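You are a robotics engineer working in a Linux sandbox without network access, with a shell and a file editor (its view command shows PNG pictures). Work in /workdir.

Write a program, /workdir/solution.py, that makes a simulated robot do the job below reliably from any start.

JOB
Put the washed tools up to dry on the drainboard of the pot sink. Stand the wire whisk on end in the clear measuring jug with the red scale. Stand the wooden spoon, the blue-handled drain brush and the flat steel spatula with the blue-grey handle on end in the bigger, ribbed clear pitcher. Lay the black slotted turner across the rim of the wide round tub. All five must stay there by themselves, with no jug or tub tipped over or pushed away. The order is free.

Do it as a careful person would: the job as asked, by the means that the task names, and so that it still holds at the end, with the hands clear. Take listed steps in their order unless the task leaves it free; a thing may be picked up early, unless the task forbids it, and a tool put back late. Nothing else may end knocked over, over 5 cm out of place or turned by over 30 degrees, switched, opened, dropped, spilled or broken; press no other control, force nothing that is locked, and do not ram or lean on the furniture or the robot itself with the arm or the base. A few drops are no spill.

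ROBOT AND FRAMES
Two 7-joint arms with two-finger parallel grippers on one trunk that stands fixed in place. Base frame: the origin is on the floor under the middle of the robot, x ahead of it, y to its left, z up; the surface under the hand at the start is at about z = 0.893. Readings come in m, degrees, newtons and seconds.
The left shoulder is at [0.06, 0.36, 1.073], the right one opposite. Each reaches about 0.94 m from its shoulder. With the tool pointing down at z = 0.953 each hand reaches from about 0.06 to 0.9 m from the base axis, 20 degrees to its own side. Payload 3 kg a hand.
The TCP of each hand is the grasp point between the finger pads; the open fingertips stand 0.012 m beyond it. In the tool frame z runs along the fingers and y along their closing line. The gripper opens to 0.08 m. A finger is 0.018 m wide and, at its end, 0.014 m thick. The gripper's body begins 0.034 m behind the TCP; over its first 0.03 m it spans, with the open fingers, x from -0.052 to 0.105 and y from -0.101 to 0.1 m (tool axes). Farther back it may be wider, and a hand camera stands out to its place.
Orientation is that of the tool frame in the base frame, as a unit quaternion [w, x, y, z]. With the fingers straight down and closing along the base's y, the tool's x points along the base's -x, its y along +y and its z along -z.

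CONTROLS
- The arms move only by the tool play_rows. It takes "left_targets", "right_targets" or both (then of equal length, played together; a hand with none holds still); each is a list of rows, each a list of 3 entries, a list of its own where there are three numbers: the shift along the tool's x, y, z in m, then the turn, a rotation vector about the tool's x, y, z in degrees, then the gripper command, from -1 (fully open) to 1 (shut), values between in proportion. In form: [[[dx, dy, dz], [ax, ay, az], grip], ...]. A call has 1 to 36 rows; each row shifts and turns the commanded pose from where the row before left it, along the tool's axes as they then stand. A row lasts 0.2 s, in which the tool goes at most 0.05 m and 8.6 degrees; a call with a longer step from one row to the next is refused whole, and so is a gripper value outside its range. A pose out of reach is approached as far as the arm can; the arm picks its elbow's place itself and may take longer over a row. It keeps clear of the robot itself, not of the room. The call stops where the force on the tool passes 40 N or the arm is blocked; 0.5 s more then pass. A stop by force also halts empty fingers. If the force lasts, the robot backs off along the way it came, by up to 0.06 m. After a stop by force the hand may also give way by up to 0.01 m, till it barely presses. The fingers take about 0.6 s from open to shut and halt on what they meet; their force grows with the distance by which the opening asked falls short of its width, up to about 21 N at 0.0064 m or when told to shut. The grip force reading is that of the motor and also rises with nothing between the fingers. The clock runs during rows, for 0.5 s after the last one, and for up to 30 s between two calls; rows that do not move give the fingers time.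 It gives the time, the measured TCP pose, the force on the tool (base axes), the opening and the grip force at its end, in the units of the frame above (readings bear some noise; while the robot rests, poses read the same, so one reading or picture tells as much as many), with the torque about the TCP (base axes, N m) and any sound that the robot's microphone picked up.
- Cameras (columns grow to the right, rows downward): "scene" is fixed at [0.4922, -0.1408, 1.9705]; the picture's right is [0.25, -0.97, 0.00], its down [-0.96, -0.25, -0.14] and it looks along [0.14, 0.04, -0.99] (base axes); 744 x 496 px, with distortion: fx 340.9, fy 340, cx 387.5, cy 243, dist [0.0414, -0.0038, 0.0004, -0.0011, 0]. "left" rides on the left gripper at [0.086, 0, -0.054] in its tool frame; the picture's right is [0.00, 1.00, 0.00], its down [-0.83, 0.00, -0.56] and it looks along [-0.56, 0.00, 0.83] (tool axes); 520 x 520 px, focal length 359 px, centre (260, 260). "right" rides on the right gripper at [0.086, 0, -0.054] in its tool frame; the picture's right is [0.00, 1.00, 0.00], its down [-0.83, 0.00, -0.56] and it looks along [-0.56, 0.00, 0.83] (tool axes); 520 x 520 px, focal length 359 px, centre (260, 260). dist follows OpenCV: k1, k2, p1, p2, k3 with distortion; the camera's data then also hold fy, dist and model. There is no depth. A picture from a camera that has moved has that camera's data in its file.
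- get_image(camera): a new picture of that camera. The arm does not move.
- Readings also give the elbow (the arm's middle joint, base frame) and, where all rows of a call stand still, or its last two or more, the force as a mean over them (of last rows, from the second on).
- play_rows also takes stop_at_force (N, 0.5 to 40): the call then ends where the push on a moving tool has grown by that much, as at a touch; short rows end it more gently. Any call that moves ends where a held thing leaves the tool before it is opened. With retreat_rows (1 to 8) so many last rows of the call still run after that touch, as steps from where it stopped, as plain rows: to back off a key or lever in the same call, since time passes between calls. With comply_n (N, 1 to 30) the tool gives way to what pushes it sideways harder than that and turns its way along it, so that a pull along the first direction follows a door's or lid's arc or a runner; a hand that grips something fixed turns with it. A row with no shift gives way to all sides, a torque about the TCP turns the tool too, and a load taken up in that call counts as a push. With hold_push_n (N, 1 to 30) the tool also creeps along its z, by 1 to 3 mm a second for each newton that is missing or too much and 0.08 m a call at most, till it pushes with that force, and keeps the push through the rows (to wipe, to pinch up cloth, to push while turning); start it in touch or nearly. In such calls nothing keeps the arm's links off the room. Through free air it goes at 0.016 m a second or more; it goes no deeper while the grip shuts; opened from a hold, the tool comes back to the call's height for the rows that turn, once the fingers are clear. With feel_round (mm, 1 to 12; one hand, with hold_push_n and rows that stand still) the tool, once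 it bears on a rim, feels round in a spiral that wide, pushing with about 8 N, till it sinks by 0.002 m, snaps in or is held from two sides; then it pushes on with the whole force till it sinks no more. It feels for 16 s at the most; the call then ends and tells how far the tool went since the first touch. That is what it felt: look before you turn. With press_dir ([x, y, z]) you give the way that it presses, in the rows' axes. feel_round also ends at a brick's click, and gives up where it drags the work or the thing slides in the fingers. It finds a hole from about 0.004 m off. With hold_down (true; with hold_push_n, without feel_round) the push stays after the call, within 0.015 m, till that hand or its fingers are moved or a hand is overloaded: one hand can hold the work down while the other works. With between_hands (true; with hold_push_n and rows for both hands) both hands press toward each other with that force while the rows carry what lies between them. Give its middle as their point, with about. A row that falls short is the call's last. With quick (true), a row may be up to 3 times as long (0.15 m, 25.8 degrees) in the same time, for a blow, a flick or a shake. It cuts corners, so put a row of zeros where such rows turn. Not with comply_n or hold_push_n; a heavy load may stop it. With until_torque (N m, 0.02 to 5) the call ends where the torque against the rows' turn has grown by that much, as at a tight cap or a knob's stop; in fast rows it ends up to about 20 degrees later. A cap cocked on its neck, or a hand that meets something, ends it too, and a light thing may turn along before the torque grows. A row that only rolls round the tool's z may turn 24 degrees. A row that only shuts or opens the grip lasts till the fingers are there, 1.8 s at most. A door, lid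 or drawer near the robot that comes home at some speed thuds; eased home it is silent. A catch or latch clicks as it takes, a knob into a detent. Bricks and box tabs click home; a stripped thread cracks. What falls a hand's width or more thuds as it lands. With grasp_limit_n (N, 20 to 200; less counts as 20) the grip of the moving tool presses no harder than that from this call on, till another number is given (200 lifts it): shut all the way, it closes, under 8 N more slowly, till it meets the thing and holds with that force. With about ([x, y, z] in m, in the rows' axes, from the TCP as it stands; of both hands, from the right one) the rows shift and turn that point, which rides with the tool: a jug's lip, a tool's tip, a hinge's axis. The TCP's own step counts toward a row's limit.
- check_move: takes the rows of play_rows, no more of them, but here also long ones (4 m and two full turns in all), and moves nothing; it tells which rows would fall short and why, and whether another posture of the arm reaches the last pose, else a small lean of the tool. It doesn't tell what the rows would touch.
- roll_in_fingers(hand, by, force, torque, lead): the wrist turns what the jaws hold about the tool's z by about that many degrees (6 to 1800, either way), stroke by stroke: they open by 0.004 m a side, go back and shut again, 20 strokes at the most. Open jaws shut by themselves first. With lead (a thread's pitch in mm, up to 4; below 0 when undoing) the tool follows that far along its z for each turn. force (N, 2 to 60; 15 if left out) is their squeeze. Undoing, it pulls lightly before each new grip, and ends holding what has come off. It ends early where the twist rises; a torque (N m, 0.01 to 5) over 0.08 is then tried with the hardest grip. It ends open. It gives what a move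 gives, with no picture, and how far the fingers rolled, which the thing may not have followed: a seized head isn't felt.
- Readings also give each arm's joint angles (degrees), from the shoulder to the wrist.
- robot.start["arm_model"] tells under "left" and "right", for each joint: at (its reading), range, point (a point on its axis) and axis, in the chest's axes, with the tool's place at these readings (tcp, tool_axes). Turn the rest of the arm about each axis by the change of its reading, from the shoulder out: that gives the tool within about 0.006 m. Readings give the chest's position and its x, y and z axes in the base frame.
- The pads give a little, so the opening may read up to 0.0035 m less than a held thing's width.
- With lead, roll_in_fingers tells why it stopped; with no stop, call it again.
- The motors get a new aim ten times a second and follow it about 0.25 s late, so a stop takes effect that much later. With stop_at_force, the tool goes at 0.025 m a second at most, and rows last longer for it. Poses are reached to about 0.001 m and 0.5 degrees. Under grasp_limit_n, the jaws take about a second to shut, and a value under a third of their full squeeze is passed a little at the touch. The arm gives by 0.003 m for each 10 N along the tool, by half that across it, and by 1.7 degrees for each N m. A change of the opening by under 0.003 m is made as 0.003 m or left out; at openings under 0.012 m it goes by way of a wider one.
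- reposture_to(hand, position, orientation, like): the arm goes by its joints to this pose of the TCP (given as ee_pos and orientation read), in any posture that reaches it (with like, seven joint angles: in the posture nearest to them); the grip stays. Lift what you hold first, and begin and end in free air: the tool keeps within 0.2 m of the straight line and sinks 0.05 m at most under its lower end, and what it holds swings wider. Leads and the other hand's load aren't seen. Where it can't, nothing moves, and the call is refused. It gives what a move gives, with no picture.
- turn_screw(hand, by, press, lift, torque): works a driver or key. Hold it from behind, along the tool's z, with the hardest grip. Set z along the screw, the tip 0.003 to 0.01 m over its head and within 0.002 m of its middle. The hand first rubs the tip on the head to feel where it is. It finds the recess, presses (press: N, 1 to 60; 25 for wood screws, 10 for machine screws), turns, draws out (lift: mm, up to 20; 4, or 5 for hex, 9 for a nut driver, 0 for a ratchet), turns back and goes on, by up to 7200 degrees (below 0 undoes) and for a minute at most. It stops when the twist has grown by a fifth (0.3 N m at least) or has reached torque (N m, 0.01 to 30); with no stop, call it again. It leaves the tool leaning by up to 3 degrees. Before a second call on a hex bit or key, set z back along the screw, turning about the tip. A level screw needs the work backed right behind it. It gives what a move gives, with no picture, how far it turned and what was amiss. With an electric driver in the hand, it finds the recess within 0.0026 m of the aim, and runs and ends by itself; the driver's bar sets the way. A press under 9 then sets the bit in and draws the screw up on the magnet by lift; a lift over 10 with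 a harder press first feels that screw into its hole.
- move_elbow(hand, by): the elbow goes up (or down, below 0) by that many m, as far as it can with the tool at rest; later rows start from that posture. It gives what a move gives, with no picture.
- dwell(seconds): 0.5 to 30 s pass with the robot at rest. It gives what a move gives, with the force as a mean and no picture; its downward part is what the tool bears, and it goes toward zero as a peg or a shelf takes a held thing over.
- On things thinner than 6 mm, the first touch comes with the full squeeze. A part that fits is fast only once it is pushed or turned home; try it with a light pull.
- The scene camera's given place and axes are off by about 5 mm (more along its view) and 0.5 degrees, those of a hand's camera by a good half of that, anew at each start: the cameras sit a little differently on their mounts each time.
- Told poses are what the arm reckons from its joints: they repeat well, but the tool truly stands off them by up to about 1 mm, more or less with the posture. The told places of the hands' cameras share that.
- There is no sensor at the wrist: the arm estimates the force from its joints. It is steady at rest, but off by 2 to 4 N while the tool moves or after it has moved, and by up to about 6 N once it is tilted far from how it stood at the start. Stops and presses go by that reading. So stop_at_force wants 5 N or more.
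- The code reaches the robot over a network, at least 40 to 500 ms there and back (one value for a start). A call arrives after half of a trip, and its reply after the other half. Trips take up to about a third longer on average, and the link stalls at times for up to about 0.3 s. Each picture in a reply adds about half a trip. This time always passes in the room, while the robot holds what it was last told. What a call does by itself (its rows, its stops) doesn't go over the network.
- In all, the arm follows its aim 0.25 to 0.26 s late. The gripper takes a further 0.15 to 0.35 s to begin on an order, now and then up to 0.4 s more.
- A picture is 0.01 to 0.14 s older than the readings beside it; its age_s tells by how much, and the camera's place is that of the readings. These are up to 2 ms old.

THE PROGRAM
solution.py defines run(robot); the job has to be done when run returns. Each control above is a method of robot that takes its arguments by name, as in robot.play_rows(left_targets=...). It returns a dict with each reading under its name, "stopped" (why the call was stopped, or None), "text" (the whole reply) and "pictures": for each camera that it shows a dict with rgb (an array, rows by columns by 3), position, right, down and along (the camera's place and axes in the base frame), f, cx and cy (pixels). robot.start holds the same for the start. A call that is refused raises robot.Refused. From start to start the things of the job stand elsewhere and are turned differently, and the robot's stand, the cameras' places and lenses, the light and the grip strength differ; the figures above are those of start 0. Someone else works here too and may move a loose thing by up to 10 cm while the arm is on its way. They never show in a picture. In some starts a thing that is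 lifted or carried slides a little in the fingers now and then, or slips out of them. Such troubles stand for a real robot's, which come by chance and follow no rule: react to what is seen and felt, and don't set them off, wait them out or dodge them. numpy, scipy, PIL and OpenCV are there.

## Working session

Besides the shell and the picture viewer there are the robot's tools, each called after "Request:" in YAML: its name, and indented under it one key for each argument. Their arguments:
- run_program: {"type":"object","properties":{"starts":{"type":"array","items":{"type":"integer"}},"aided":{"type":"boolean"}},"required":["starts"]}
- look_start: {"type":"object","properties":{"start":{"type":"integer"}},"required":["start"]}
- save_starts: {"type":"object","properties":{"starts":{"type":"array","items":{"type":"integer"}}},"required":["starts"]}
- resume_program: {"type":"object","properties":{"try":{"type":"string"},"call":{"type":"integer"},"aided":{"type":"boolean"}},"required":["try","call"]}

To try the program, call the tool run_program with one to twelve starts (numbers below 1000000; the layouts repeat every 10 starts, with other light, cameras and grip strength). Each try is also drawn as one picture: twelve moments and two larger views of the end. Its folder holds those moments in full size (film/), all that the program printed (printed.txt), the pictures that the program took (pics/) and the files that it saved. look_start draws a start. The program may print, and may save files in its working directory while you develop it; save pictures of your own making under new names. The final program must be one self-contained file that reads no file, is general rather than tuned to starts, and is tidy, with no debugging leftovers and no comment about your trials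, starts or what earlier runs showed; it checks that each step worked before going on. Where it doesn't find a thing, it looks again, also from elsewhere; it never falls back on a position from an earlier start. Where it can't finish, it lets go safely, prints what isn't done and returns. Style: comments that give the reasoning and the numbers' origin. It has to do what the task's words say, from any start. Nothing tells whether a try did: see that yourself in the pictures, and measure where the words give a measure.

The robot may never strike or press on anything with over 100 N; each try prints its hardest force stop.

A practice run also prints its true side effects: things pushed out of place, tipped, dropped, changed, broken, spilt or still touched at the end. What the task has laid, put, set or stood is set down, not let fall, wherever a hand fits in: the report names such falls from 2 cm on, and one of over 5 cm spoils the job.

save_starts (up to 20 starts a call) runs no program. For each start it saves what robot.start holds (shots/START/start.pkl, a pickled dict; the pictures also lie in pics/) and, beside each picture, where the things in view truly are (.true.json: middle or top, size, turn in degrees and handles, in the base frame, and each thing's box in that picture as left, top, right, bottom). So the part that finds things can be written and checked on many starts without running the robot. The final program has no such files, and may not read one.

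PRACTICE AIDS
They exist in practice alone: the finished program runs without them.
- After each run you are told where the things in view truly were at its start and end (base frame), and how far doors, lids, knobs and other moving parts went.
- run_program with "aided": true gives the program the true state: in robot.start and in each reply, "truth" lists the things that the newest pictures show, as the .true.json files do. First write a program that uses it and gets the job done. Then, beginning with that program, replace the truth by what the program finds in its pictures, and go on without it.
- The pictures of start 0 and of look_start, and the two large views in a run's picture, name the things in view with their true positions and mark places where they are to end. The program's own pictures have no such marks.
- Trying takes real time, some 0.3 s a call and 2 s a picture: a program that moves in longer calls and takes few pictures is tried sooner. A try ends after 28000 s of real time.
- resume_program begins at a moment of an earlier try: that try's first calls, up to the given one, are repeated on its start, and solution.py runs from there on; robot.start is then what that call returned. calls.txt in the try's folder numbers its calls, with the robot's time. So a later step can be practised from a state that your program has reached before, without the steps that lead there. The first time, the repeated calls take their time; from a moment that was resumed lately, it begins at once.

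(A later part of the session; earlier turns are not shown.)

```bash
cd /workdir && cat dev/p_plan.py
```

```text
NO_WAY = 100
SWING_STEPS = 26
HOVER, LIFT = 0.05, 0.10


def shifted(pose, by):
    return pose[0] + by, pose[1]


def stack(paths):
    return np.array([[p for p, _ in path] for path in paths]), np.array([[R for _, R in path] for path in paths])


def chain(start, *legs):
    path = []
    for pose, n in legs:
        path += between(path[-1] if path else start, pose, n)
    return path


def swings(a, b, arches=(0.05,)):
    """Paths from pose a to b: a turn about the vertical, either way round, with the tilt that is left, over an arch."""
    yaw = wrap(azimuth(b[1][:, 1]) - azimuth(a[1][:, 1]))
    t = np.arange(1, SWING_STEPS + 1)[:, None] / SWING_STEPS
    (p,), (R,) = stack([between(a, (b[0], rot(Z, -yaw) @ b[1]), SWING_STEPS)])
    return [list(zip(p + arch * np.sin(np.pi * t) * Z, Rot.from_rotvec(np.radians(turn) * t * Z).as_matrix() @ R))
            for turn in ([yaw] if abs(yaw) < 45 else [yaw, yaw - 360 * np.sign(yaw)]) for arch in arches]


def in_hand(hand, pose):
    return hand[1].T @ (pose[0] - hand[0]), hand[1].T @ pose[1]


def out_of_hand(hand, held):
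    return hand[0] + hand[1] @ held[0], hand[1] @ held[1]


def hand_gap(world, poses, opening):
    balls = np.vstack([HAND, finger_balls(opening)])
    pts = in_world(poses, balls[:, :3])
    over_board = pts[..., :len(HAND), 2] - HAND[:, 3] - BOARD
    return np.minimum((world.gap(pts) - balls[:, 3]).min(-1), over_board.min(-1))


def crowding(gap, wanted, least):
    """A cost that sets in below the wanted gap, is 1 where nothing is left, and forbids gaps under the least."""
    return np.square((1 - gap / wanted).clip(0)) + NO_WAY * (gap < least)


def rated(world, arm, q, options, opening, tool=None, held=None):
    """The options (.way through the air, then .close, all of one length) with the cost of following them, cheapest first."""
    p, R = stack([o.way + o.close for o in options])
    joints, room, links = arm.follow(q, p, R)
    strides = np.degrees(np.abs(np.diff(joints, axis=1)).max(2))
    cost = 3 * crowding(room, 20, 3) + strides.sum(1) / 300 + (strides.max(1) - 20).clip(0) / 5
    live = cost < max(NO_WAY, cost.min() + NO_WAY)
    air = p[live, :len(options[0].way)], R[live, :len(options[0].way)]
    link_gap = np.minimum(world.gap(links[live]), links[live, ..., 2] - BOARD) - Arm.LINK_RADII
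    cost[live] += crowding(hand_gap(world, air, opening), 0.035, 0.002).sum(1) + 3 * crowding(link_gap.min((1, 2)), 0.05, 0.008)
    if tool:
        pts = in_world(air, held[0] + tool.skin[::3] @ held[1].T)
        cost[live] += crowding(np.minimum(world.gap(pts), pts[..., 2] - BOARD).min(-1), 0.035, 0.002).sum(1)
        cost[live] += 2 * (world.corner[1] - WIDTH + 0.03 - pts[..., 1].mean(-1)).clip(0).sum(1)
    for option, extra, end in zip(options, cost, joints[:, -1]):
        option.cost, option.joints = option.cost + extra, end
    return sorted(options, key=lambda o: o.cost)


def grasps(world, tool, to_stand):
    """The best grasp from above for each place on the handle and each side for the camera."""
    c, A = world.tools[tool.name]
    rest, found = world.without(tool.name), []
    for (rank, s), side in itertools.product(enumerate(tool.grip), (-1,) if to_stand else (-1, 1)):
        if to_stand and tool.half - s < VESSELS[HOME_OF[tool.name]].height + 0.06:
            continue
        x, width, spot = side * A[:, 0], 2 * tool.section(s)[0], c + s * A[:, 0]
        y = unit(np.cross(x, Z))
        options = []
        for opening in width + np.array([0.030, 0.020, 0.013]):
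            tilts = grid((0, 3, -3, 6, -6, 10, -10), (0, 8, -8, 16, -16, 28, -28))
            R = np.column_stack([x, y, np.cross(x, y)]) @ Rot.from_euler("YX", tilts[:, ::-1], degrees=True).as_matrix()
            tips = np.array([(a, b * (opening / 2 + 0.010), 0.012) for a in (-0.009, 0.009) for b in (-1, 1)])
            short = ((BOARD + 0.0012 - in_world((spot + 0 * R[:, 0], R), tips)[..., 2].min(1)) / -R[:, 2, 2]).clip(0)
            p = spot - short[:, None] * R[:, :, 2]
            gap = np.min([hand_gap(rest, (p + rise * Z, R), opening) for rise in (0, 0.02, HOVER, LIFT)], 0)
            cost = (0.4 * rank + np.abs(tilts) @ (0.04, 0.05) + 30 * (width + 0.030 - opening)
                    + 4 * crowding(gap, 0.009, 0.0015) + crowding(0.012 - short, 0.003, 0.001))
            k = np.argmin(cost)
            options.append(Record(pose=(p[k], R[k]), opening=opening, width=width, cost=cost[k], held=in_hand((p[k], R[k]), (c, A))))
        found.append(min(options, key=lambda o: o.cost))
    return sorted((g for g in found if g.cost < NO_WAY), key=lambda g: g.cost)


def reaches(world, arm, q, here, grasp):
    hover, lift = shifted(grasp.pose, HOVER * Z), shifted(grasp.pose, LIFT * Z)
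    return rated(world, arm, q, [Record(way=way, close=chain(lift, (hover, 1), (grasp.pose, 2), (lift, 3)), cost=grasp.cost)
                                 for way in swings(here, lift, (0, 0.08))], grasp.opening)


def leaning(tool, held, upright, toward, angles):
    """Hand poses that tilt the tool about its foot, which stays as high as it is."""
    skin = held[0] + tool.skin @ held[1].T
    pivot = held[0] + (tool.half - 0.02) * held[1][:, 0]
    R = Rot.from_rotvec(np.radians(angles)[:, None] * bearing(toward + 90)).as_matrix() @ upright[1]
    p = upright[0] + upright[1] @ pivot - R @ pivot
    p[:, 2] += in_world(upright, skin)[:, 2].min() - in_world((p, R), skin)[..., 2].min(1)
    return p, R


def stands(world, tool, held, opening):
    """Ways to lower the tool head first into its vessel and lean it on the rim."""
    vessel = VESSELS[HOME_OF[tool.name]]
    place, outside = world.vessels[vessel.name], world.without(vessel.name)
    to_come = any(HOME_OF[n] == vessel.name and n not in world.put and n != tool.name for n in TOOLS)
    facing = azimuth(place[:2] - SHOULDERS["right"][:2])
    skin = held[0] + tool.skin @ held[1].T
    head = skin.reshape(-1, 8, 3)[15 + np.argmax(tool.skin[120::8, 1])]
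    feet = disc(vessel.base - 0.01, 0.004)
    found = []
    for heading in facing + np.arange(-90, 91, 15):
        R = np.column_stack([Z, bearing(heading - 90), bearing(heading)]) @ carry_over(held[1][:, 0], -X)
        tip = R @ (held[0] + tool.half * held[1][:, 0])
        outline = at_height(place[:2] + feet[:, None] + (head @ R.T - tip)[:, :2], BOARD + 0.02)
        gap = np.minimum(outside.gap(outline + np.arange(0, 0.22, 0.02)[:, None, None, None] * Z).min((0, 2)),
                         vessel.room(place, outline).min(1))
        bottoms = at_height(place[:2] + feet, BOARD + vessel.floor + 0.001) - tip
        cost = (10 * crowding(gap, 0.009, -0.004) + 50 * (0.02 - gap.clip(0, 0.02))
                + 100 * to_come * (0.03 - feet @ bearing(facing)[:2]) + abs(wrap(heading - facing)) / (40 if to_come else 120))
        k = np.argmin(cost + 5 * crowding(hand_gap(world, (bottoms, R), opening), 0.015, 0.003))
        if cost[k] > NO_WAY / 2:
            continue
        bottom, leans = (bottoms[k], R), []
        for toward in heading + np.arange(-180, 180, 15):
            start = shifted(bottom, -(not to_come) * max(gap[k] - 0.005, 0) * bearing(toward))
            p, tilted = leaning(tool, held, start, toward, np.arange(0, 36.0))
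            pts = in_world((p, tilted), skin)
            at_rim = np.abs(pts[..., 2] - BOARD - vessel.height + 0.02) < 0.025
            n = max(np.argmax(np.append(np.where(at_rim, vessel.room(place, pts), 1).min(1) < 0.001, True)) - 1, 0)
            lean = p[n], tilted[n]
            clear = shifted(lean, 0.01 * Z - 0.07 * lean[1][:, 2])
            tail = chain(bottom, (lean, 3), (clear, 3))
            (poses,), (turns,) = stack([[bottom] + tail])
            extra = (5 * crowding(hand_gap(world, (poses, turns), opening).min(), 0.02, 0.003)
                     + 4 * crowding(outside.gap(in_world((poses[:4], turns[:4]), skin)).min() - min(gap[k], 0), 0.006, -0.002)
                     + (1.5 * (1 - np.cos(np.radians(toward - facing))) if to_come else 0.4 * (1 - np.cos(np.radians(toward - heading)))))
            if vessel.name == "pitcher" and "whisk" not in world.put:
                extra += 3 * max(0, 1 - abs(wrap(toward - azimuth(world.vessels["jug"] - place))) / 70)
            leans.append(Record(lean=lean, clear=clear, tail=tail, cost=cost[k] + extra, heading=heading, toward=toward, angle=n, gap=gap[k], foot=feet[k]))
        tips = np.array([0, -15, 15])
        for tip_by, *tipped in zip(tips, *leaning(tool, held, bottom, heading, tips)):
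            above = shifted(tipped, (vessel.height + 0.025) * Z)
            before = shifted(above, -0.13 * bearing(heading))
            lead = chain(before, (above, 5), (bottom, 5))
            (poses,), (turns,) = stack([lead])
            extra = (5 * crowding(hand_gap(world, (poses, turns), opening).min(), 0.02, 0.003) + abs(tip_by) / 30
                     + 4 * crowding(world.gap(in_world((poses, turns), skin)).min() - min(gap[k], 0), 0.006, -0.002))
            found += [Record(**{**vars(o), "cost": o.cost + extra}, before=before, above=above, bottom=bottom, close=lead + o.tail, tip_by=tip_by)
                      for o in sorted(leans, key=lambda o: o.cost)[:3]]
    return found


def lays(world, tool, held, opening, on_tub):
    """Ways to lay the tool across the tub's rim, or else on a free part of the board."""
    if on_tub:
        tub = VESSELS["tub"]
        yaw, along, across = grid(np.arange(0, 360, 10), (0, 0.012, -0.012, 0.024, -0.024), (0, 0.02, -0.02)).T
        xy = world.vessels["tub"][:2] + (along[:, None] * bearing(yaw) + across[:, None] * bearing(yaw + 90))[:, :2]
        c, A = tool.lying(xy, yaw, np.full((len(yaw), 2), tub.height))
        cost = 3000 * along ** 2 + 30 * np.abs(across)
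    else:
        spots = world.spots(0.03, 0.12)
        k, yaw = grid(np.arange(len(spots)), np.arange(0, 360, 30)).T
        c, A = tool.lying(spots[k], yaw, np.zeros((len(yaw), 2)))
        cost = 1 - np.cos(np.radians(yaw)) + 3 * np.linalg.norm(spots[k] - world.corner - (0.26, -0.28), axis=1)
        cost += 4 * crowding(world.gap(c - (tool.half + 0.02) * A[:, :, 0] + 0.07 * Z), 0.06, 0)
    R = A @ held[1].T
    p = c - R @ held[0]
    pts = in_world((c, A), tool.skin[::3])
    rest = world.without("tub") if on_tub else world
    cost += 6 * crowding(np.min([rest.gap(pts + rise * Z).min(1) for rise in (0, 0.03, 0.06)], 0), 0.03, 0.004)
    cost += 4 * crowding(np.minimum(hand_gap(rest, (p, R), opening), hand_gap(world, (p + 0.04 * Z, R), opening)), 0.025, 0.003)
    if on_tub:
        # The hand still has to get at the tools that lie near the tub.
        for name in set(world.tools) - world.put:
            for grasp in grasps(world, TOOLS[name], True)[:1]:
                balls = in_world(grasp.pose, HAND[:, :3])
                reach = np.linalg.norm(pts[:, :, None, :2] - balls[:, :2], axis=-1) - HAND[:, 3]
                cost += 4 * crowding(reach.min((1, 2)).clip(0), 0.02, -1)
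    found = []
    for turn in np.unique(yaw):
        k = np.argmin(np.where(yaw == turn, cost, np.inf))
        bottom = p[k], R[k]
        above = shifted(bottom, 0.06 * Z)
        found.append(Record(before=above, above=above, bottom=bottom, lean=bottom, clear=above, close=chain(above, (bottom, 2)), cost=cost[k]))
    return found


def placings(world, tool, held, opening, aside):
    rest = world.without(tool.name)
    found = lays(rest, tool, held, opening, not aside) if aside or tool.name == "turner" else stands(rest, tool, held, opening)
    return sorted((o for o in found if o.cost < NO_WAY / 2), key=lambda o: o.cost)


def best_carry(world, arm, q, here, tool, held, opening, ends, limit=NO_WAY / 2):
    """The cheapest of the placings, with a way to it, that costs less than the limit, or None."""
    best = None
    for k in range(0, len(ends), 20):
        if ends[k].cost + 0.5 > limit:
            break
        options = [Record(**vars(o), way=way) for o in ends[k:k + 20] for way in swings(here, o.before, (0.02, 0.11))]
        option = rated(world.without(tool.name), arm, q, options, opening, tool, held)[0]
        if option.cost < limit:
            best, limit = option, option.cost
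    return best


def best_plan(world, stances, tool, aside=False):
    """The cheapest arm and grasp with which the tool can also be put away (or aside), or None."""
    best, limit = None, NO_WAY / 2
    for grasp in grasps(world, tool, not aside and tool.name != "turner")[:4]:
        if grasp.cost + 6 > limit:
            break
        ends = placings(world, tool, grasp.held, grasp.opening, aside)
        for s in stances:
            reach = reaches(s.world, s.arm, s.joints, s.pose, grasp)[0]
            carry = best_carry(s.world, s.arm, reach.joints, reach.close[-1], tool, grasp.held, grasp.opening, ends, limit - reach.cost)
            if carry:
                best, limit = Record(hand=s.arm.side, grasp=grasp, way=reach.way, carry=carry, aside=aside), reach.cost + carry.cost
                best.cost = limit
    return best
```

```bash
cd /workdir && cat dev/p_job.py dev/dbg.py
```

```text
ORDER = ("turner", "brush", "spoon", "spatula", "whisk")
HANDS = ("right", "left")
LOOKOUTS = [{hand: looking(np.array([x, side * y, z]), (0.62, side * 0.02, 0.93)) for hand, side in zip(HANDS, (-1, 1))}
            for x, y, z in ((0.46, 0.56, 1.42), (0.30, 0.25, 1.45), (0.62, 0.38, 1.48))]
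HOME_JOINTS = [-9, -13, -10, 86, 13, 107, -88]
BRISK, CARRYING, GENTLE, CREEPING = (0.045, 8), (0.03, 5), (0.012, 2.5), (0.0015, 1)
VESSEL_FOUND, TOOL_FOUND, TOOL_SURE = 0.3, 0.4, 0.55
ASKEW = [(0, 0.03), (0.03, 0), (0, 0.07), (0.07, 0), (0, 0.13), (0.13, 0), (0, 0.2), (0.2, 0), (0.1, 0.1)]


class Hitch(Exception):
    """A step did not work out; the job goes on from a new look."""


class Body:
    def __init__(self, robot):
        self.robot, self.now = robot, robot.start
        self.arms = {hand: Arm(robot.start, hand) for hand in HANDS}
        self.grip = dict.fromkeys(HANDS, -1.0)
        self.errors = {camera: np.zeros(6) for camera in MOUNT_PLAY}

    def pose(self, hand):
        return np.array(self.now[hand + "_ee_pos"]), Rot.from_quat(np.roll(self.now[hand + "_orientation"], -1)).as_matrix()

    def joints(self, hand):
        return np.radians(self.now[hand + "_joint angles"])

    def opening(self, hand):
        return self.now[hand + "_opening"]

    def bones(self, hand):
        """Capsules round the hand, the forearm and the upper arm."""
        (tcp,), _, (points,), _ = self.arms[hand].forward(self.joints(hand)[None])
        return [(0.7 * tcp + 0.3 * points[5], points[5], 0.11), (points[5], points[3], 0.08), (points[3], points[1], 0.08)]

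    def views(self, pictures, near=None):
        balls = []
        for hand in HANDS:
            own = np.vstack([HAND, finger_balls(self.opening(hand))])
            _, _, points, axes = self.arms[hand].forward(self.joints(hand)[None])
            balls += [np.column_stack([in_world(self.pose(hand), own[:, :3]), own[:, 3]]),
                      np.column_stack([self.arms[hand].link_balls(points, axes)[0], Arm.LINK_RADII])]
            balls += [np.column_stack([np.linspace(a, b, 8), np.full(8, 0.06)]) for a, b, _ in self.bones(hand)[1:]]
        return [View(camera, picture, 4 if camera == near else 1).mount(self.errors[camera]).hiding(np.vstack(balls)) for camera, picture in pictures.items()]

    def look(self, near=None):
        return self.views({camera: self.robot.get_image(camera=camera)["pictures"][camera] for camera in MOUNT_PLAY}, near)

    def move(self, hand, path, pace, touch=None):
        """Follow the poses. With touch (N), stop at a push of that much and return True; other stops are hitches."""
        steps, last = [], self.pose(hand)
        for pose in path:
            steps += between(last, pose, max(1, int(np.ceil(max(np.divide(apart(last, pose), pace))))))
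            last = pose
        # Rows are made from every so many poses, so that finely cut paths are not slower than coarse ones.
        rows_to, last = [], self.pose(hand)
        for pose, following in zip(steps, steps[1:] + [None]):
            if following is None or max(np.divide(apart(last, following), pace)) > 1.05:
                rows_to.append(pose)
                last = pose
        for k in range(0, len(rows_to), 35):
            part = rows_to[k:k + 35]
            part = between(self.pose(hand), part[0], 2) + part[1:]
            rows = [[(a[1].T @ (b[0] - a[0])).tolist(), Rot.from_matrix(a[1].T @ b[1]).as_rotvec(degrees=True).tolist(), self.grip[hand]]
                    for a, b in zip([self.pose(hand)] + part, part)]
            self.now = self.robot.play_rows(**{hand + "_targets": rows}, **({"stop_at_force": touch} if touch else {}))
            if self.grip[hand] == 1 and self.opening(hand) < 0.002:
                raise Hitch("it slipped out of the fingers")
            if self.now["stopped"]:
                if touch:
                    return True
                raise Hitch(self.now["stopped"])
            if max(np.divide(apart(self.pose(hand), part[-1]), (0.012, 4))) > 1:
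                raise Hitch("the arm fell short")
        return False

    def fingers(self, hand, opening):
        self.grip[hand] = float(1 - opening / 0.04)
        self.now = self.robot.play_rows(**{hand + "_targets": [[[0, 0, 0], [0, 0, 0], self.grip[hand]]]})

    def settle_at_home(self, hand):
        p, R = LOOKOUTS[0][hand]
        self.now = self.robot.reposture_to(hand=hand, position=p.tolist(), orientation=np.roll(Rot.from_matrix(R).as_quat(), 1).tolist(), like=HOME_JOINTS)


def behind(views, world, names):
    balls = [TOOLS[name].balls(world.tools[name]) for name in names if name in world.tools]
    return [view.hiding(np.vstack(balls)) for view in views] if balls else views


def spans_tub(world, pose):
    (c, A), tub = pose, VESSELS["tub"]
    along, across = (c[:2] - world.vessels["tub"][:2]) @ A[:2, :2]
    chord = np.sqrt(max(tub.rim ** 2 - across ** 2, 0))
    return abs(across) < 0.07 and abs(along) + chord + 0.008 < TOOLS["turner"].half and abs(A[2, 0]) < 0.1 and c[2] > BOARD + tub.height - 0.01


def locate_vessel(views, world, name):
    spots = world.spots(0.006, VESSELS[name].base)
    for other, place in world.without(name).vessels.items():
        spots = spots[np.linalg.norm(spots - place[:2], axis=1) > VESSELS[other].base + VESSELS[name].base]
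    return find_vessel(views, VESSELS[name], spots, world.vessels.get(name))


def locate_tool(views, world, name):
    """The likeliest of: put away, flat on the board, lying askew on something."""
    tool, vessel, spots = TOOLS[name], VESSELS[HOME_OF[name]], world.spots(0.006, 0.015)
    fits = [find_lying(views, world, tool, spots)]
    place = world.vessels.get(vessel.name)
    if place is not None and name == "turner":
        fits.append(find_lying(views, world, tool, place[:2] + disc(0.14, 0.006), [(vessel.height, vessel.height)]))
    elif place is not None:
        fits.append(find_standing(views, tool, vessel, place))
    if max(f.score for f in fits) < TOOL_SURE:
        fits.append(find_lying(views, world, tool, spots, ASKEW))
        fits[-1].score -= 0.04
    best = max(fits, key=lambda f: f.score)
    best.all = [round(f.score, 2) for f in fits]
    best.put = place is not None and (spans_tub(world, best.pose) if name == "turner" else best is fits[1])
    return best


class Job:
    def __init__(self, robot):
        self.body, self.world = Body(robot), World()

    def stance(self, hand):
        body, world = self.body, copy.copy(self.world)
        world.robot = body.bones(HANDS[hand == "right"]) + [(s - 0.3 * Z, s + 0.05 * Z, 0.08) for s in SHOULDERS.values()]
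        return Record(arm=body.arms[hand], joints=body.joints(hand), pose=body.pose(hand), world=world)

    def take_stock(self, views):
        """Find everything in the views; returns the names of what was not found."""
        world, missing = self.world, []
        if world.corner is None:
            corner, score = find_corner(views)
            if score < 0.3:
                return ["drainboard"]
            world.corner = corner
        clear = behind(views, world, world.put)
        for name in ("tub", "jug", "pitcher"):
            place, score = locate_vessel(clear, world, name)
            self.note(name, place, score)
            if score > VESSEL_FOUND:
                world.vessels[name] = place
            else:
                missing.append(name)
        for name in ("brush", "spoon", "spatula", "turner", "whisk"):
            fit = locate_tool(views, world, name)
            self.note(name, fit, fit.score)
            world.put.discard(name)
            if fit.score > TOOL_FOUND:
                world.tools[name] = fit.pose
                world.put.update([name] if fit.put else [])
                views = behind(views, world, [name])
            else:
                world.tools.pop(name, None)
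                missing.append(name)
        return missing

    def note(self, *a):
        pass

    def survey(self, views=None):
        missing = self.take_stock(views or self.body.look())
        for lookout in LOOKOUTS[1:]:
            if not missing:
                break
            print("Looking again from elsewhere for:", ", ".join(missing))
            for hand in HANDS:
                self.body.move(hand, [lookout[hand]], BRISK)
            views = self.body.look()
            for hand in HANDS:
                self.body.move(hand, [LOOKOUTS[0][hand]], BRISK)
            missing = self.take_stock(views + self.body.look()[1:])
        return missing

    def begin(self):
        body = self.body
        first = body.views({hand: body.robot.start["pictures"][hand] for hand in HANDS})
        for hand in HANDS:
            body.settle_at_home(hand)
        views = body.look()
        for _ in range(2):
            self.take_stock(views)
            body.errors = mount_errors(views + first, self.world, body.errors)
            views = [view.mount(body.errors[view.camera]) for view in views]
            self.world = World()
        return self.survey(views)

    def anything_moved(self, views, tool=None):
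        """Take note of vessels, and of the given tool, that are clearly better seen elsewhere than at their known place."""
        world, moved = self.world, False
        clear = behind([view for view in views if view.pic["f"] > 200], world, world.put)
        for name, old in list(world.vessels.items()):
            place, score = locate_vessel(clear, world, name)
            stay = vessel_score(clear, VESSELS[name], old[None], 1.0)[0]
            self.note(name, place, score, stay)
            if score > max(VESSEL_FOUND, stay + 0.12) and np.linalg.norm((place - old)[:2]) > 0.005:
                world.vessels[name], moved = place, True
                for inside in (n for n in world.put if HOME_OF[n] == name):
                    world.tools[inside] = locate_tool(views, world, inside).pose
        if tool:
            views = behind(views, world, set(world.tools) - {tool.name})
            c, A = world.tools[tool.name]
            stay, fit = tool_score(views, tool, c[None], A[None], 1.0)[0], locate_tool(views, world, tool.name)
            self.note(tool.name, fit, fit.score, stay)
            if max(stay, fit.score) < 0.75 * TOOL_FOUND:
                raise Hitch("it is no longer in sight")
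            if fit.score > stay + 0.08 and max(np.divide(apart((c, A), fit.pose), (0.004, 3))) > 1:
                world.tools[tool.name], moved = fit.pose, True
        return moved

    def pick_up(self, tool, plan):
        body, hand = self.body, plan.hand
        for _ in range(3):
            grasp = plan.grasp
            body.fingers(hand, grasp.opening)
            body.move(hand, plan.way, BRISK)
            body.move(hand, [shifted(grasp.pose, HOVER * Z)], CARRYING)
            if not self.anything_moved(body.look(hand), tool):
                break
            print("Something has been moved; planning anew.")
            body.move(hand, [shifted(grasp.pose, 1.5 * LIFT * Z)], CARRYING)
            plan = best_plan(self.world, [self.stance(hand)], tool, plan.aside)
            if plan is None:
                raise Hitch("this hand cannot take it any more")
        else:
            raise Hitch("it does not keep its place")
        if body.move(hand, [grasp.pose], GENTLE, touch=9) and apart(body.pose(hand), grasp.pose)[0] > 0.004:
            raise Hitch("the fingers came down on something")
        body.fingers(hand, 0)
        if abs(body.opening(hand) - grasp.width) > 0.006:
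            body.fingers(hand, grasp.opening)
            raise Hitch("the fingers did not close on its handle")
        self.held = in_hand(body.pose(hand), self.world.tools.pop(tool.name))
        self.held[0][1] = 0
        body.move(hand, [shifted(grasp.pose, LIFT * Z)], GENTLE)
        return plan

    def check_hold(self, views, hand, tool):
        """Measure how the tool sits in the fingers; returns the shift of its tip."""
        here, old = self.body.pose(hand), self.held
        fit = find_held(views, tool, here, old)
        self.note("held " + tool.name, fit, fit.score)
        if fit.score > 0.75 * TOOL_FOUND:
            self.held = in_hand(here, fit.pose)
        return np.linalg.norm(self.held[0] - old[0] + tool.half * (self.held[1] - old[1])[:, 0])

    def set_down(self, tool, plan):
        body, hand, carry, opening = self.body, plan.hand, plan.carry, plan.grasp.opening
        body.move(hand, carry.way, CARRYING)
        for _ in range(3):
            views = body.look(hand)
            self.check_hold(views, hand, tool)
            self.anything_moved(views)
            s, held = self.stance(hand), self.held
            carry = best_carry(s.world, s.arm, s.joints, s.pose, tool, held, opening, placings(self.world, tool, held, opening, plan.aside))
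            if carry is None:
                raise Hitch("there is no room to put it")
            self.note("carry", carry)
            body.move(hand, carry.way, CARRYING)
            body.move(hand, [carry.above], CARRYING)
            views = body.look(hand)
            if self.check_hold(views, hand, tool) < 0.008 and not self.anything_moved(views):
                break
            body.move(hand, [carry.before], CARRYING)
        else:
            raise Hitch("it does not keep still")

        def regripped(pose):
            c, A = out_of_hand(pose, held)
            R = A @ self.held[1].T
            return c - R @ self.held[0], R

        bottom = regripped(carry.bottom)
        if not body.move(hand, [regripped(carry.above), shifted(bottom, 0.008 * Z)], GENTLE, touch=9):
            body.move(hand, [shifted(bottom, -0.02 * Z)], CREEPING, touch=7)
        high = body.pose(hand)[0][2] - bottom[0][2]
        self.note("touch", high)
        if high > 0.025:
            body.move(hand, [carry.above, carry.before], GENTLE)
            raise Hitch("it met something on the way down")
        body.move(hand, [shifted(regripped(carry.lean), (high + 0.001) * Z)], GENTLE)
        body.fingers(hand, opening)
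        self.world.tools[tool.name] = out_of_hand(body.pose(hand), self.held)
        self.world.put.update([] if plan.aside else [tool.name])
        clear, self.held = shifted(regripped(carry.clear), high * Z), None
        body.move(hand, [clear], GENTLE)

    def go_home(self, hand):
        body, s = self.body, self.stance(hand)
        body.grip[hand] = max(min(body.grip[hand], 0.5), -1.0)
        outs = [shifted(s.pose, up * Z - back * s.pose[1][:, 2]) for up in (0.001, 0.12) for back in (0, 0.1)]
        options = [Record(way=between(s.pose, out, 5) + way, close=[], cost=0) for out in outs for way in swings(out, LOOKOUTS[0][hand], (0, 0.1))]
        options = rated(s.world, s.arm, s.joints, options, body.opening(hand))
        way = min(options, key=lambda o: o.cost + np.abs(np.degrees(o.joints) - HOME_JOINTS).max() / 60).way
        body.move(hand, way[:5], CARRYING)
        body.move(hand, way[5:], BRISK)
        body.settle_at_home(hand)

    def next_plan(self, names):
        stances = [self.stance(hand) for hand in HANDS]
        for aside, name in itertools.product((False, True), names):
            plan = best_plan(self.world, stances, TOOLS[name], aside)
            if plan:
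                return TOOLS[name], plan
        return None, None

    def do(self):
        tries = dict.fromkeys(ORDER, 0)
        self.held = None
        self.begin()
        while True:
            world = self.world
            tool, plan = self.next_plan([n for n in ORDER if n in world.tools and n not in world.put and HOME_OF[n] in world.vessels and tries[n] < 5])
            if plan is None:
                break
            tries[tool.name] += 1
            print("Taking the", tool.name, "with the", plan.hand, "hand.")
            self.note("plan", plan)
            try:
                self.set_down(tool, self.pick_up(tool, plan))
            except Hitch as why:
                print("Hitch with the", tool.name + ":", why)
                self.held = None
            self.go_home(plan.hand)
            self.survey()
        left = [n for n in ORDER if n not in self.world.put]
        print("Not done: " + ", ".join(left) if left else "All five tools are put up to dry.")


def run(robot):
    Job(robot).do()


# ---- development harness ----
import pickle, time
np.set_printoptions(linewidth=200, suppress=True, precision=3)
_T = {}
class _Spy:
    def __init__(s, r): s.r, s.start, s.Refused, s.clock = r, r.start, r.Refused, 0; s.keep(r.start)
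    def keep(s, reply):
        s.clock = reply.get("clock", s.clock)
        for o in reply.get("truth") or []: _T[o["name"]] = o
        return reply
    def __getattr__(s, k): return lambda **a: s.keep(getattr(s.r, k)(**a))
def _true(name):
    return true_state(list(_T.values())).get(name)
_log = open("log.txt", "w") if __name__ != "offline" else None
def _say(*a): print(*a, file=_log, flush=True)
class _Job(Job):
    n = 0
    def __init__(s, robot):
        super().__init__(robot); look = s.body.look
        def saving(near=None):
            pics = {c: robot.get_image(camera=c)["pictures"][c] for c in MOUNT_PLAY}; views = s.body.views(pics, near); s.n += 1
            pickle.dump(dict(pics=pics, near=near, now={k: v for k, v in s.body.now.items() if k not in ("pictures", "text", "truth")}, truth=list(_T.values()), errors=s.body.errors,
                             world=dict(vars(s.world)), held=getattr(s, "held", None), start={k: v for k, v in robot.start.items() if k not in ("pictures", "truth")}), open(f"look_{s.n:02d}.pkl", "wb"))
            _say(f"-- look {s.n} t={robot.clock} cpu={time.process_time():.0f}")
            return views
        s.body.look = saving
    def note(s, what, x, score=None, stay=None):
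        o = f"  {what}" + ("" if score is None else f" {score:.2f}") + ("" if stay is None else f" stay {stay:.2f}")
        name = what.split()[-1]
        if s.n == 1 and not s.body.errors["left"].any(): return
        if name in VESSELS:
            t = _true(name); o += f" at {x}" + ("" if t is None else f" err {((x - t)[:2] * 1000).round()}")
        elif name in TOOLS:
            c, A = x.pose; o += f" {getattr(x, 'all', '')} put={getattr(x, 'put', '')} c {c} lean {np.degrees(np.arccos(-A[2, 0])):.0f} to {azimuth(-A[:, 0]):.0f}"
            t = _T.get(NAMES[name])
            if t: o += f" err {((c - t['centre']) * 1000).round()}"
            if what.startswith("held"):
                hand = [h for h in HANDS if s.body.grip[h] == 1][0]; h = in_hand(s.body.pose(hand), x.pose)
                o += f" swivel {np.degrees(np.arcsin(h[1][2, 0] * np.sign(h[1][0, 0]))):.1f} held {h[0] * 1000} open {s.body.opening(hand)}"
        elif what in ("plan", "carry"):
            c = x.carry if what == "plan" else x
            if what == "plan": o += f" {x.hand} aside={x.aside} total {x.cost:.1f} grasp {x.grasp.cost:.1f} open {x.grasp.opening:.3f} held {x.grasp.held[0] * 1000}"
            o += f" cost {c.cost:.1f}"
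            if hasattr(c, "heading"): o += f" head {c.heading:.0f} tow {wrap(c.toward):.0f} ang {c.angle} tip {c.tip_by} foot {c.foot * 1000} gap {c.gap * 1000:.0f}"
        else: o += f" {x}"
        _say(o)
_print = print
def print(*a, **k):
    _print(*a, **k)
    if "file" not in k: _say("##", *a)
def run(robot):
    _Job(_Spy(robot)).do()
```

Request:
run_program:
  starts: [40,41]
  aided: true

```text
start 40: the program crashed; ended at 399 s after 199 calls; force stops 0; side effects: sink spatula is still touched; turner was let fall 4 cm into its place; picture: runs/008_start40/film.png
truly, at the start (base frame, m): whisk middle [0.48, -0.26, 0.92], turned 0.0 degrees; measure sink top [0.7, -0.299, 0.897], turned 93.0 degrees; wooden spoon middle [0.481, 0.166, 0.901], turned -174.0 degrees; pitcher sink top [0.86, -0.261, 0.897], turned -6.0 degrees; drain brush middle [0.52, 0.09, 0.908], turned -90.0 degrees; grey-handled spatula middle [0.567, -0.01, 0.898], turned 0.0 degrees; turner middle [0.52, -0.12, 0.903], turned 0.0 degrees; round tub middle [0.83, 0.1, 0.947], turned -90.0 degrees; measuring jug middle [0.699, -0.273, 0.961], turned 93.0 degrees; pitcher middle [0.892, -0.264, 0.977], turned -6.0 degrees
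truly, at the end (base frame, m): whisk middle [0.48, -0.26, 0.92], turned 0.0 degrees; measure sink top [0.7, -0.299, 0.897], turned 93.0 degrees; wooden spoon middle [0.804, -0.36, 0.9], turned 112.0 degrees; pitcher sink top [0.86, -0.262, 0.897], turned -4.0 degrees; drain brush middle [0.892, -0.26, 1.057], turned 101.0 degrees; grey-handled spatula middle [0.607, -0.24, 1.414], turned 90.0 degrees; turner middle [0.83, 0.101, 1.008], turned -50.0 degrees; round tub middle [0.83, 0.1, 0.947], turned -90.0 degrees
Taking the turner with the left hand.
Hitch with the turner: it does not keep still
Taking the brush with the right hand.
Something has been moved; planning anew.
Hitch with the brush: it slipped out of the fingers
Taking the brush with the right hand.
Taking the spoon with the right hand.
Hitch with the spoon: it does not keep still
Taking the spatula with the right hand.
Hitch with the spatula: it met something on the way down
Looking again from elsewhere for: spatula
Looking again from elsewhere for: spatula
Traceback (most recent call last):
  File "solution.py", line 1242, in run
    _Job(_Spy(robot)).do()
    ~~~~~~~~~~~~~~~~~~~~^^
  File "solution.py", line 1172, in do
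    self.survey()
    ~~~~~~~~~~~^^
  File "solution.py", line 1015, in survey
    self.body.move(hand, [lookout[hand]], BRISK)
    ~~~~~~~~~~~~~~^^^^^^^^^^^^^^^^^^^^^^^^^^^^^^
  File "solution.py", line 918, in move
    raise Hitch("the arm fell short")
<run_path>.Hitch: the arm fell short

start 41: the program crashed; ended at 251 s after 103 calls; force stops 0; side effects: none; picture: runs/008_start41/film.png
truly, at the start (base frame, m): whisk middle [0.393, -0.14, 0.92], turned 173.0 degrees; measure sink top [0.65, -0.15, 0.897], turned 0.0 degrees; wooden spoon middle [0.378, 0.279, 0.901], turned 5.0 degrees; pitcher sink top [0.77, -0.01, 0.897], turned -90.0 degrees; drain brush middle [0.42, 0.19, 0.908], turned -90.0 degrees; grey-handled spatula middle [0.467, 0.09, 0.898], turned 0.0 degrees; turner middle [0.42, -0.02, 0.903], turned 0.0 degrees; round tub middle [0.73, 0.2, 0.947], turned -90.0 degrees; measuring jug middle [0.676, -0.15, 0.961], turned 0.0 degrees; pitcher middle [0.77, -0.042, 0.977], turned -90.0 degrees
truly, at the end (base frame, m): whisk middle [0.393, -0.14, 0.92], turned 173.0 degrees; measure sink top [0.65, -0.15, 0.897], turned 0.0 degrees; wooden spoon middle [0.814, -0.032, 1.043], turned 157.0 degrees; pitcher sink top [0.77, -0.01, 0.897], turned -90.0 degrees; drain brush middle [0.809, 0.013, 1.058], turned 116.0 degrees; grey-handled spatula middle [0.467, 0.09, 0.898], turned 0.0 degrees; turner middle [0.728, 0.207, 1.009], turned 71.0 degrees; round tub middle [0.73, 0.2, 0.947], turned -90.0 degrees; measuring jug middle [0.676, -0.15, 0.961], turned 0.0 degrees; pitcher middle [0.77, -0.042, 0.977], turned -90.0 degrees
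truly, parts that move: left swing spout turns from -15 (shut) to 110 (open) degrees: 0 at the start, 0 to 0 on the way, 0 at the end
Taking the turner with the left hand.
Taking the brush with the left hand.
Taking the spoon with the right hand.
Hitch with the spoon: the arm fell short
Taking the spoon with the right hand.
Traceback (most recent call last):
  File "solution.py", line 1242, in run
    _Job(_Spy(robot)).do()
    ~~~~~~~~~~~~~~~~~~~~^^
  File "solution.py", line 1171, in do
    self.go_home(plan.hand)
    ~~~~~~~~~~~~^^^^^^^^^^^
  File "solution.py", line 1143, in go_home
    body.move(hand, way[5:], BRISK)
    ~~~~~~~~~^^^^^^^^^^^^^^^^^^^^^^
  File "solution.py", line 918, in move
    raise Hitch("the arm fell short")
<run_path>.Hitch: the arm fell short
```

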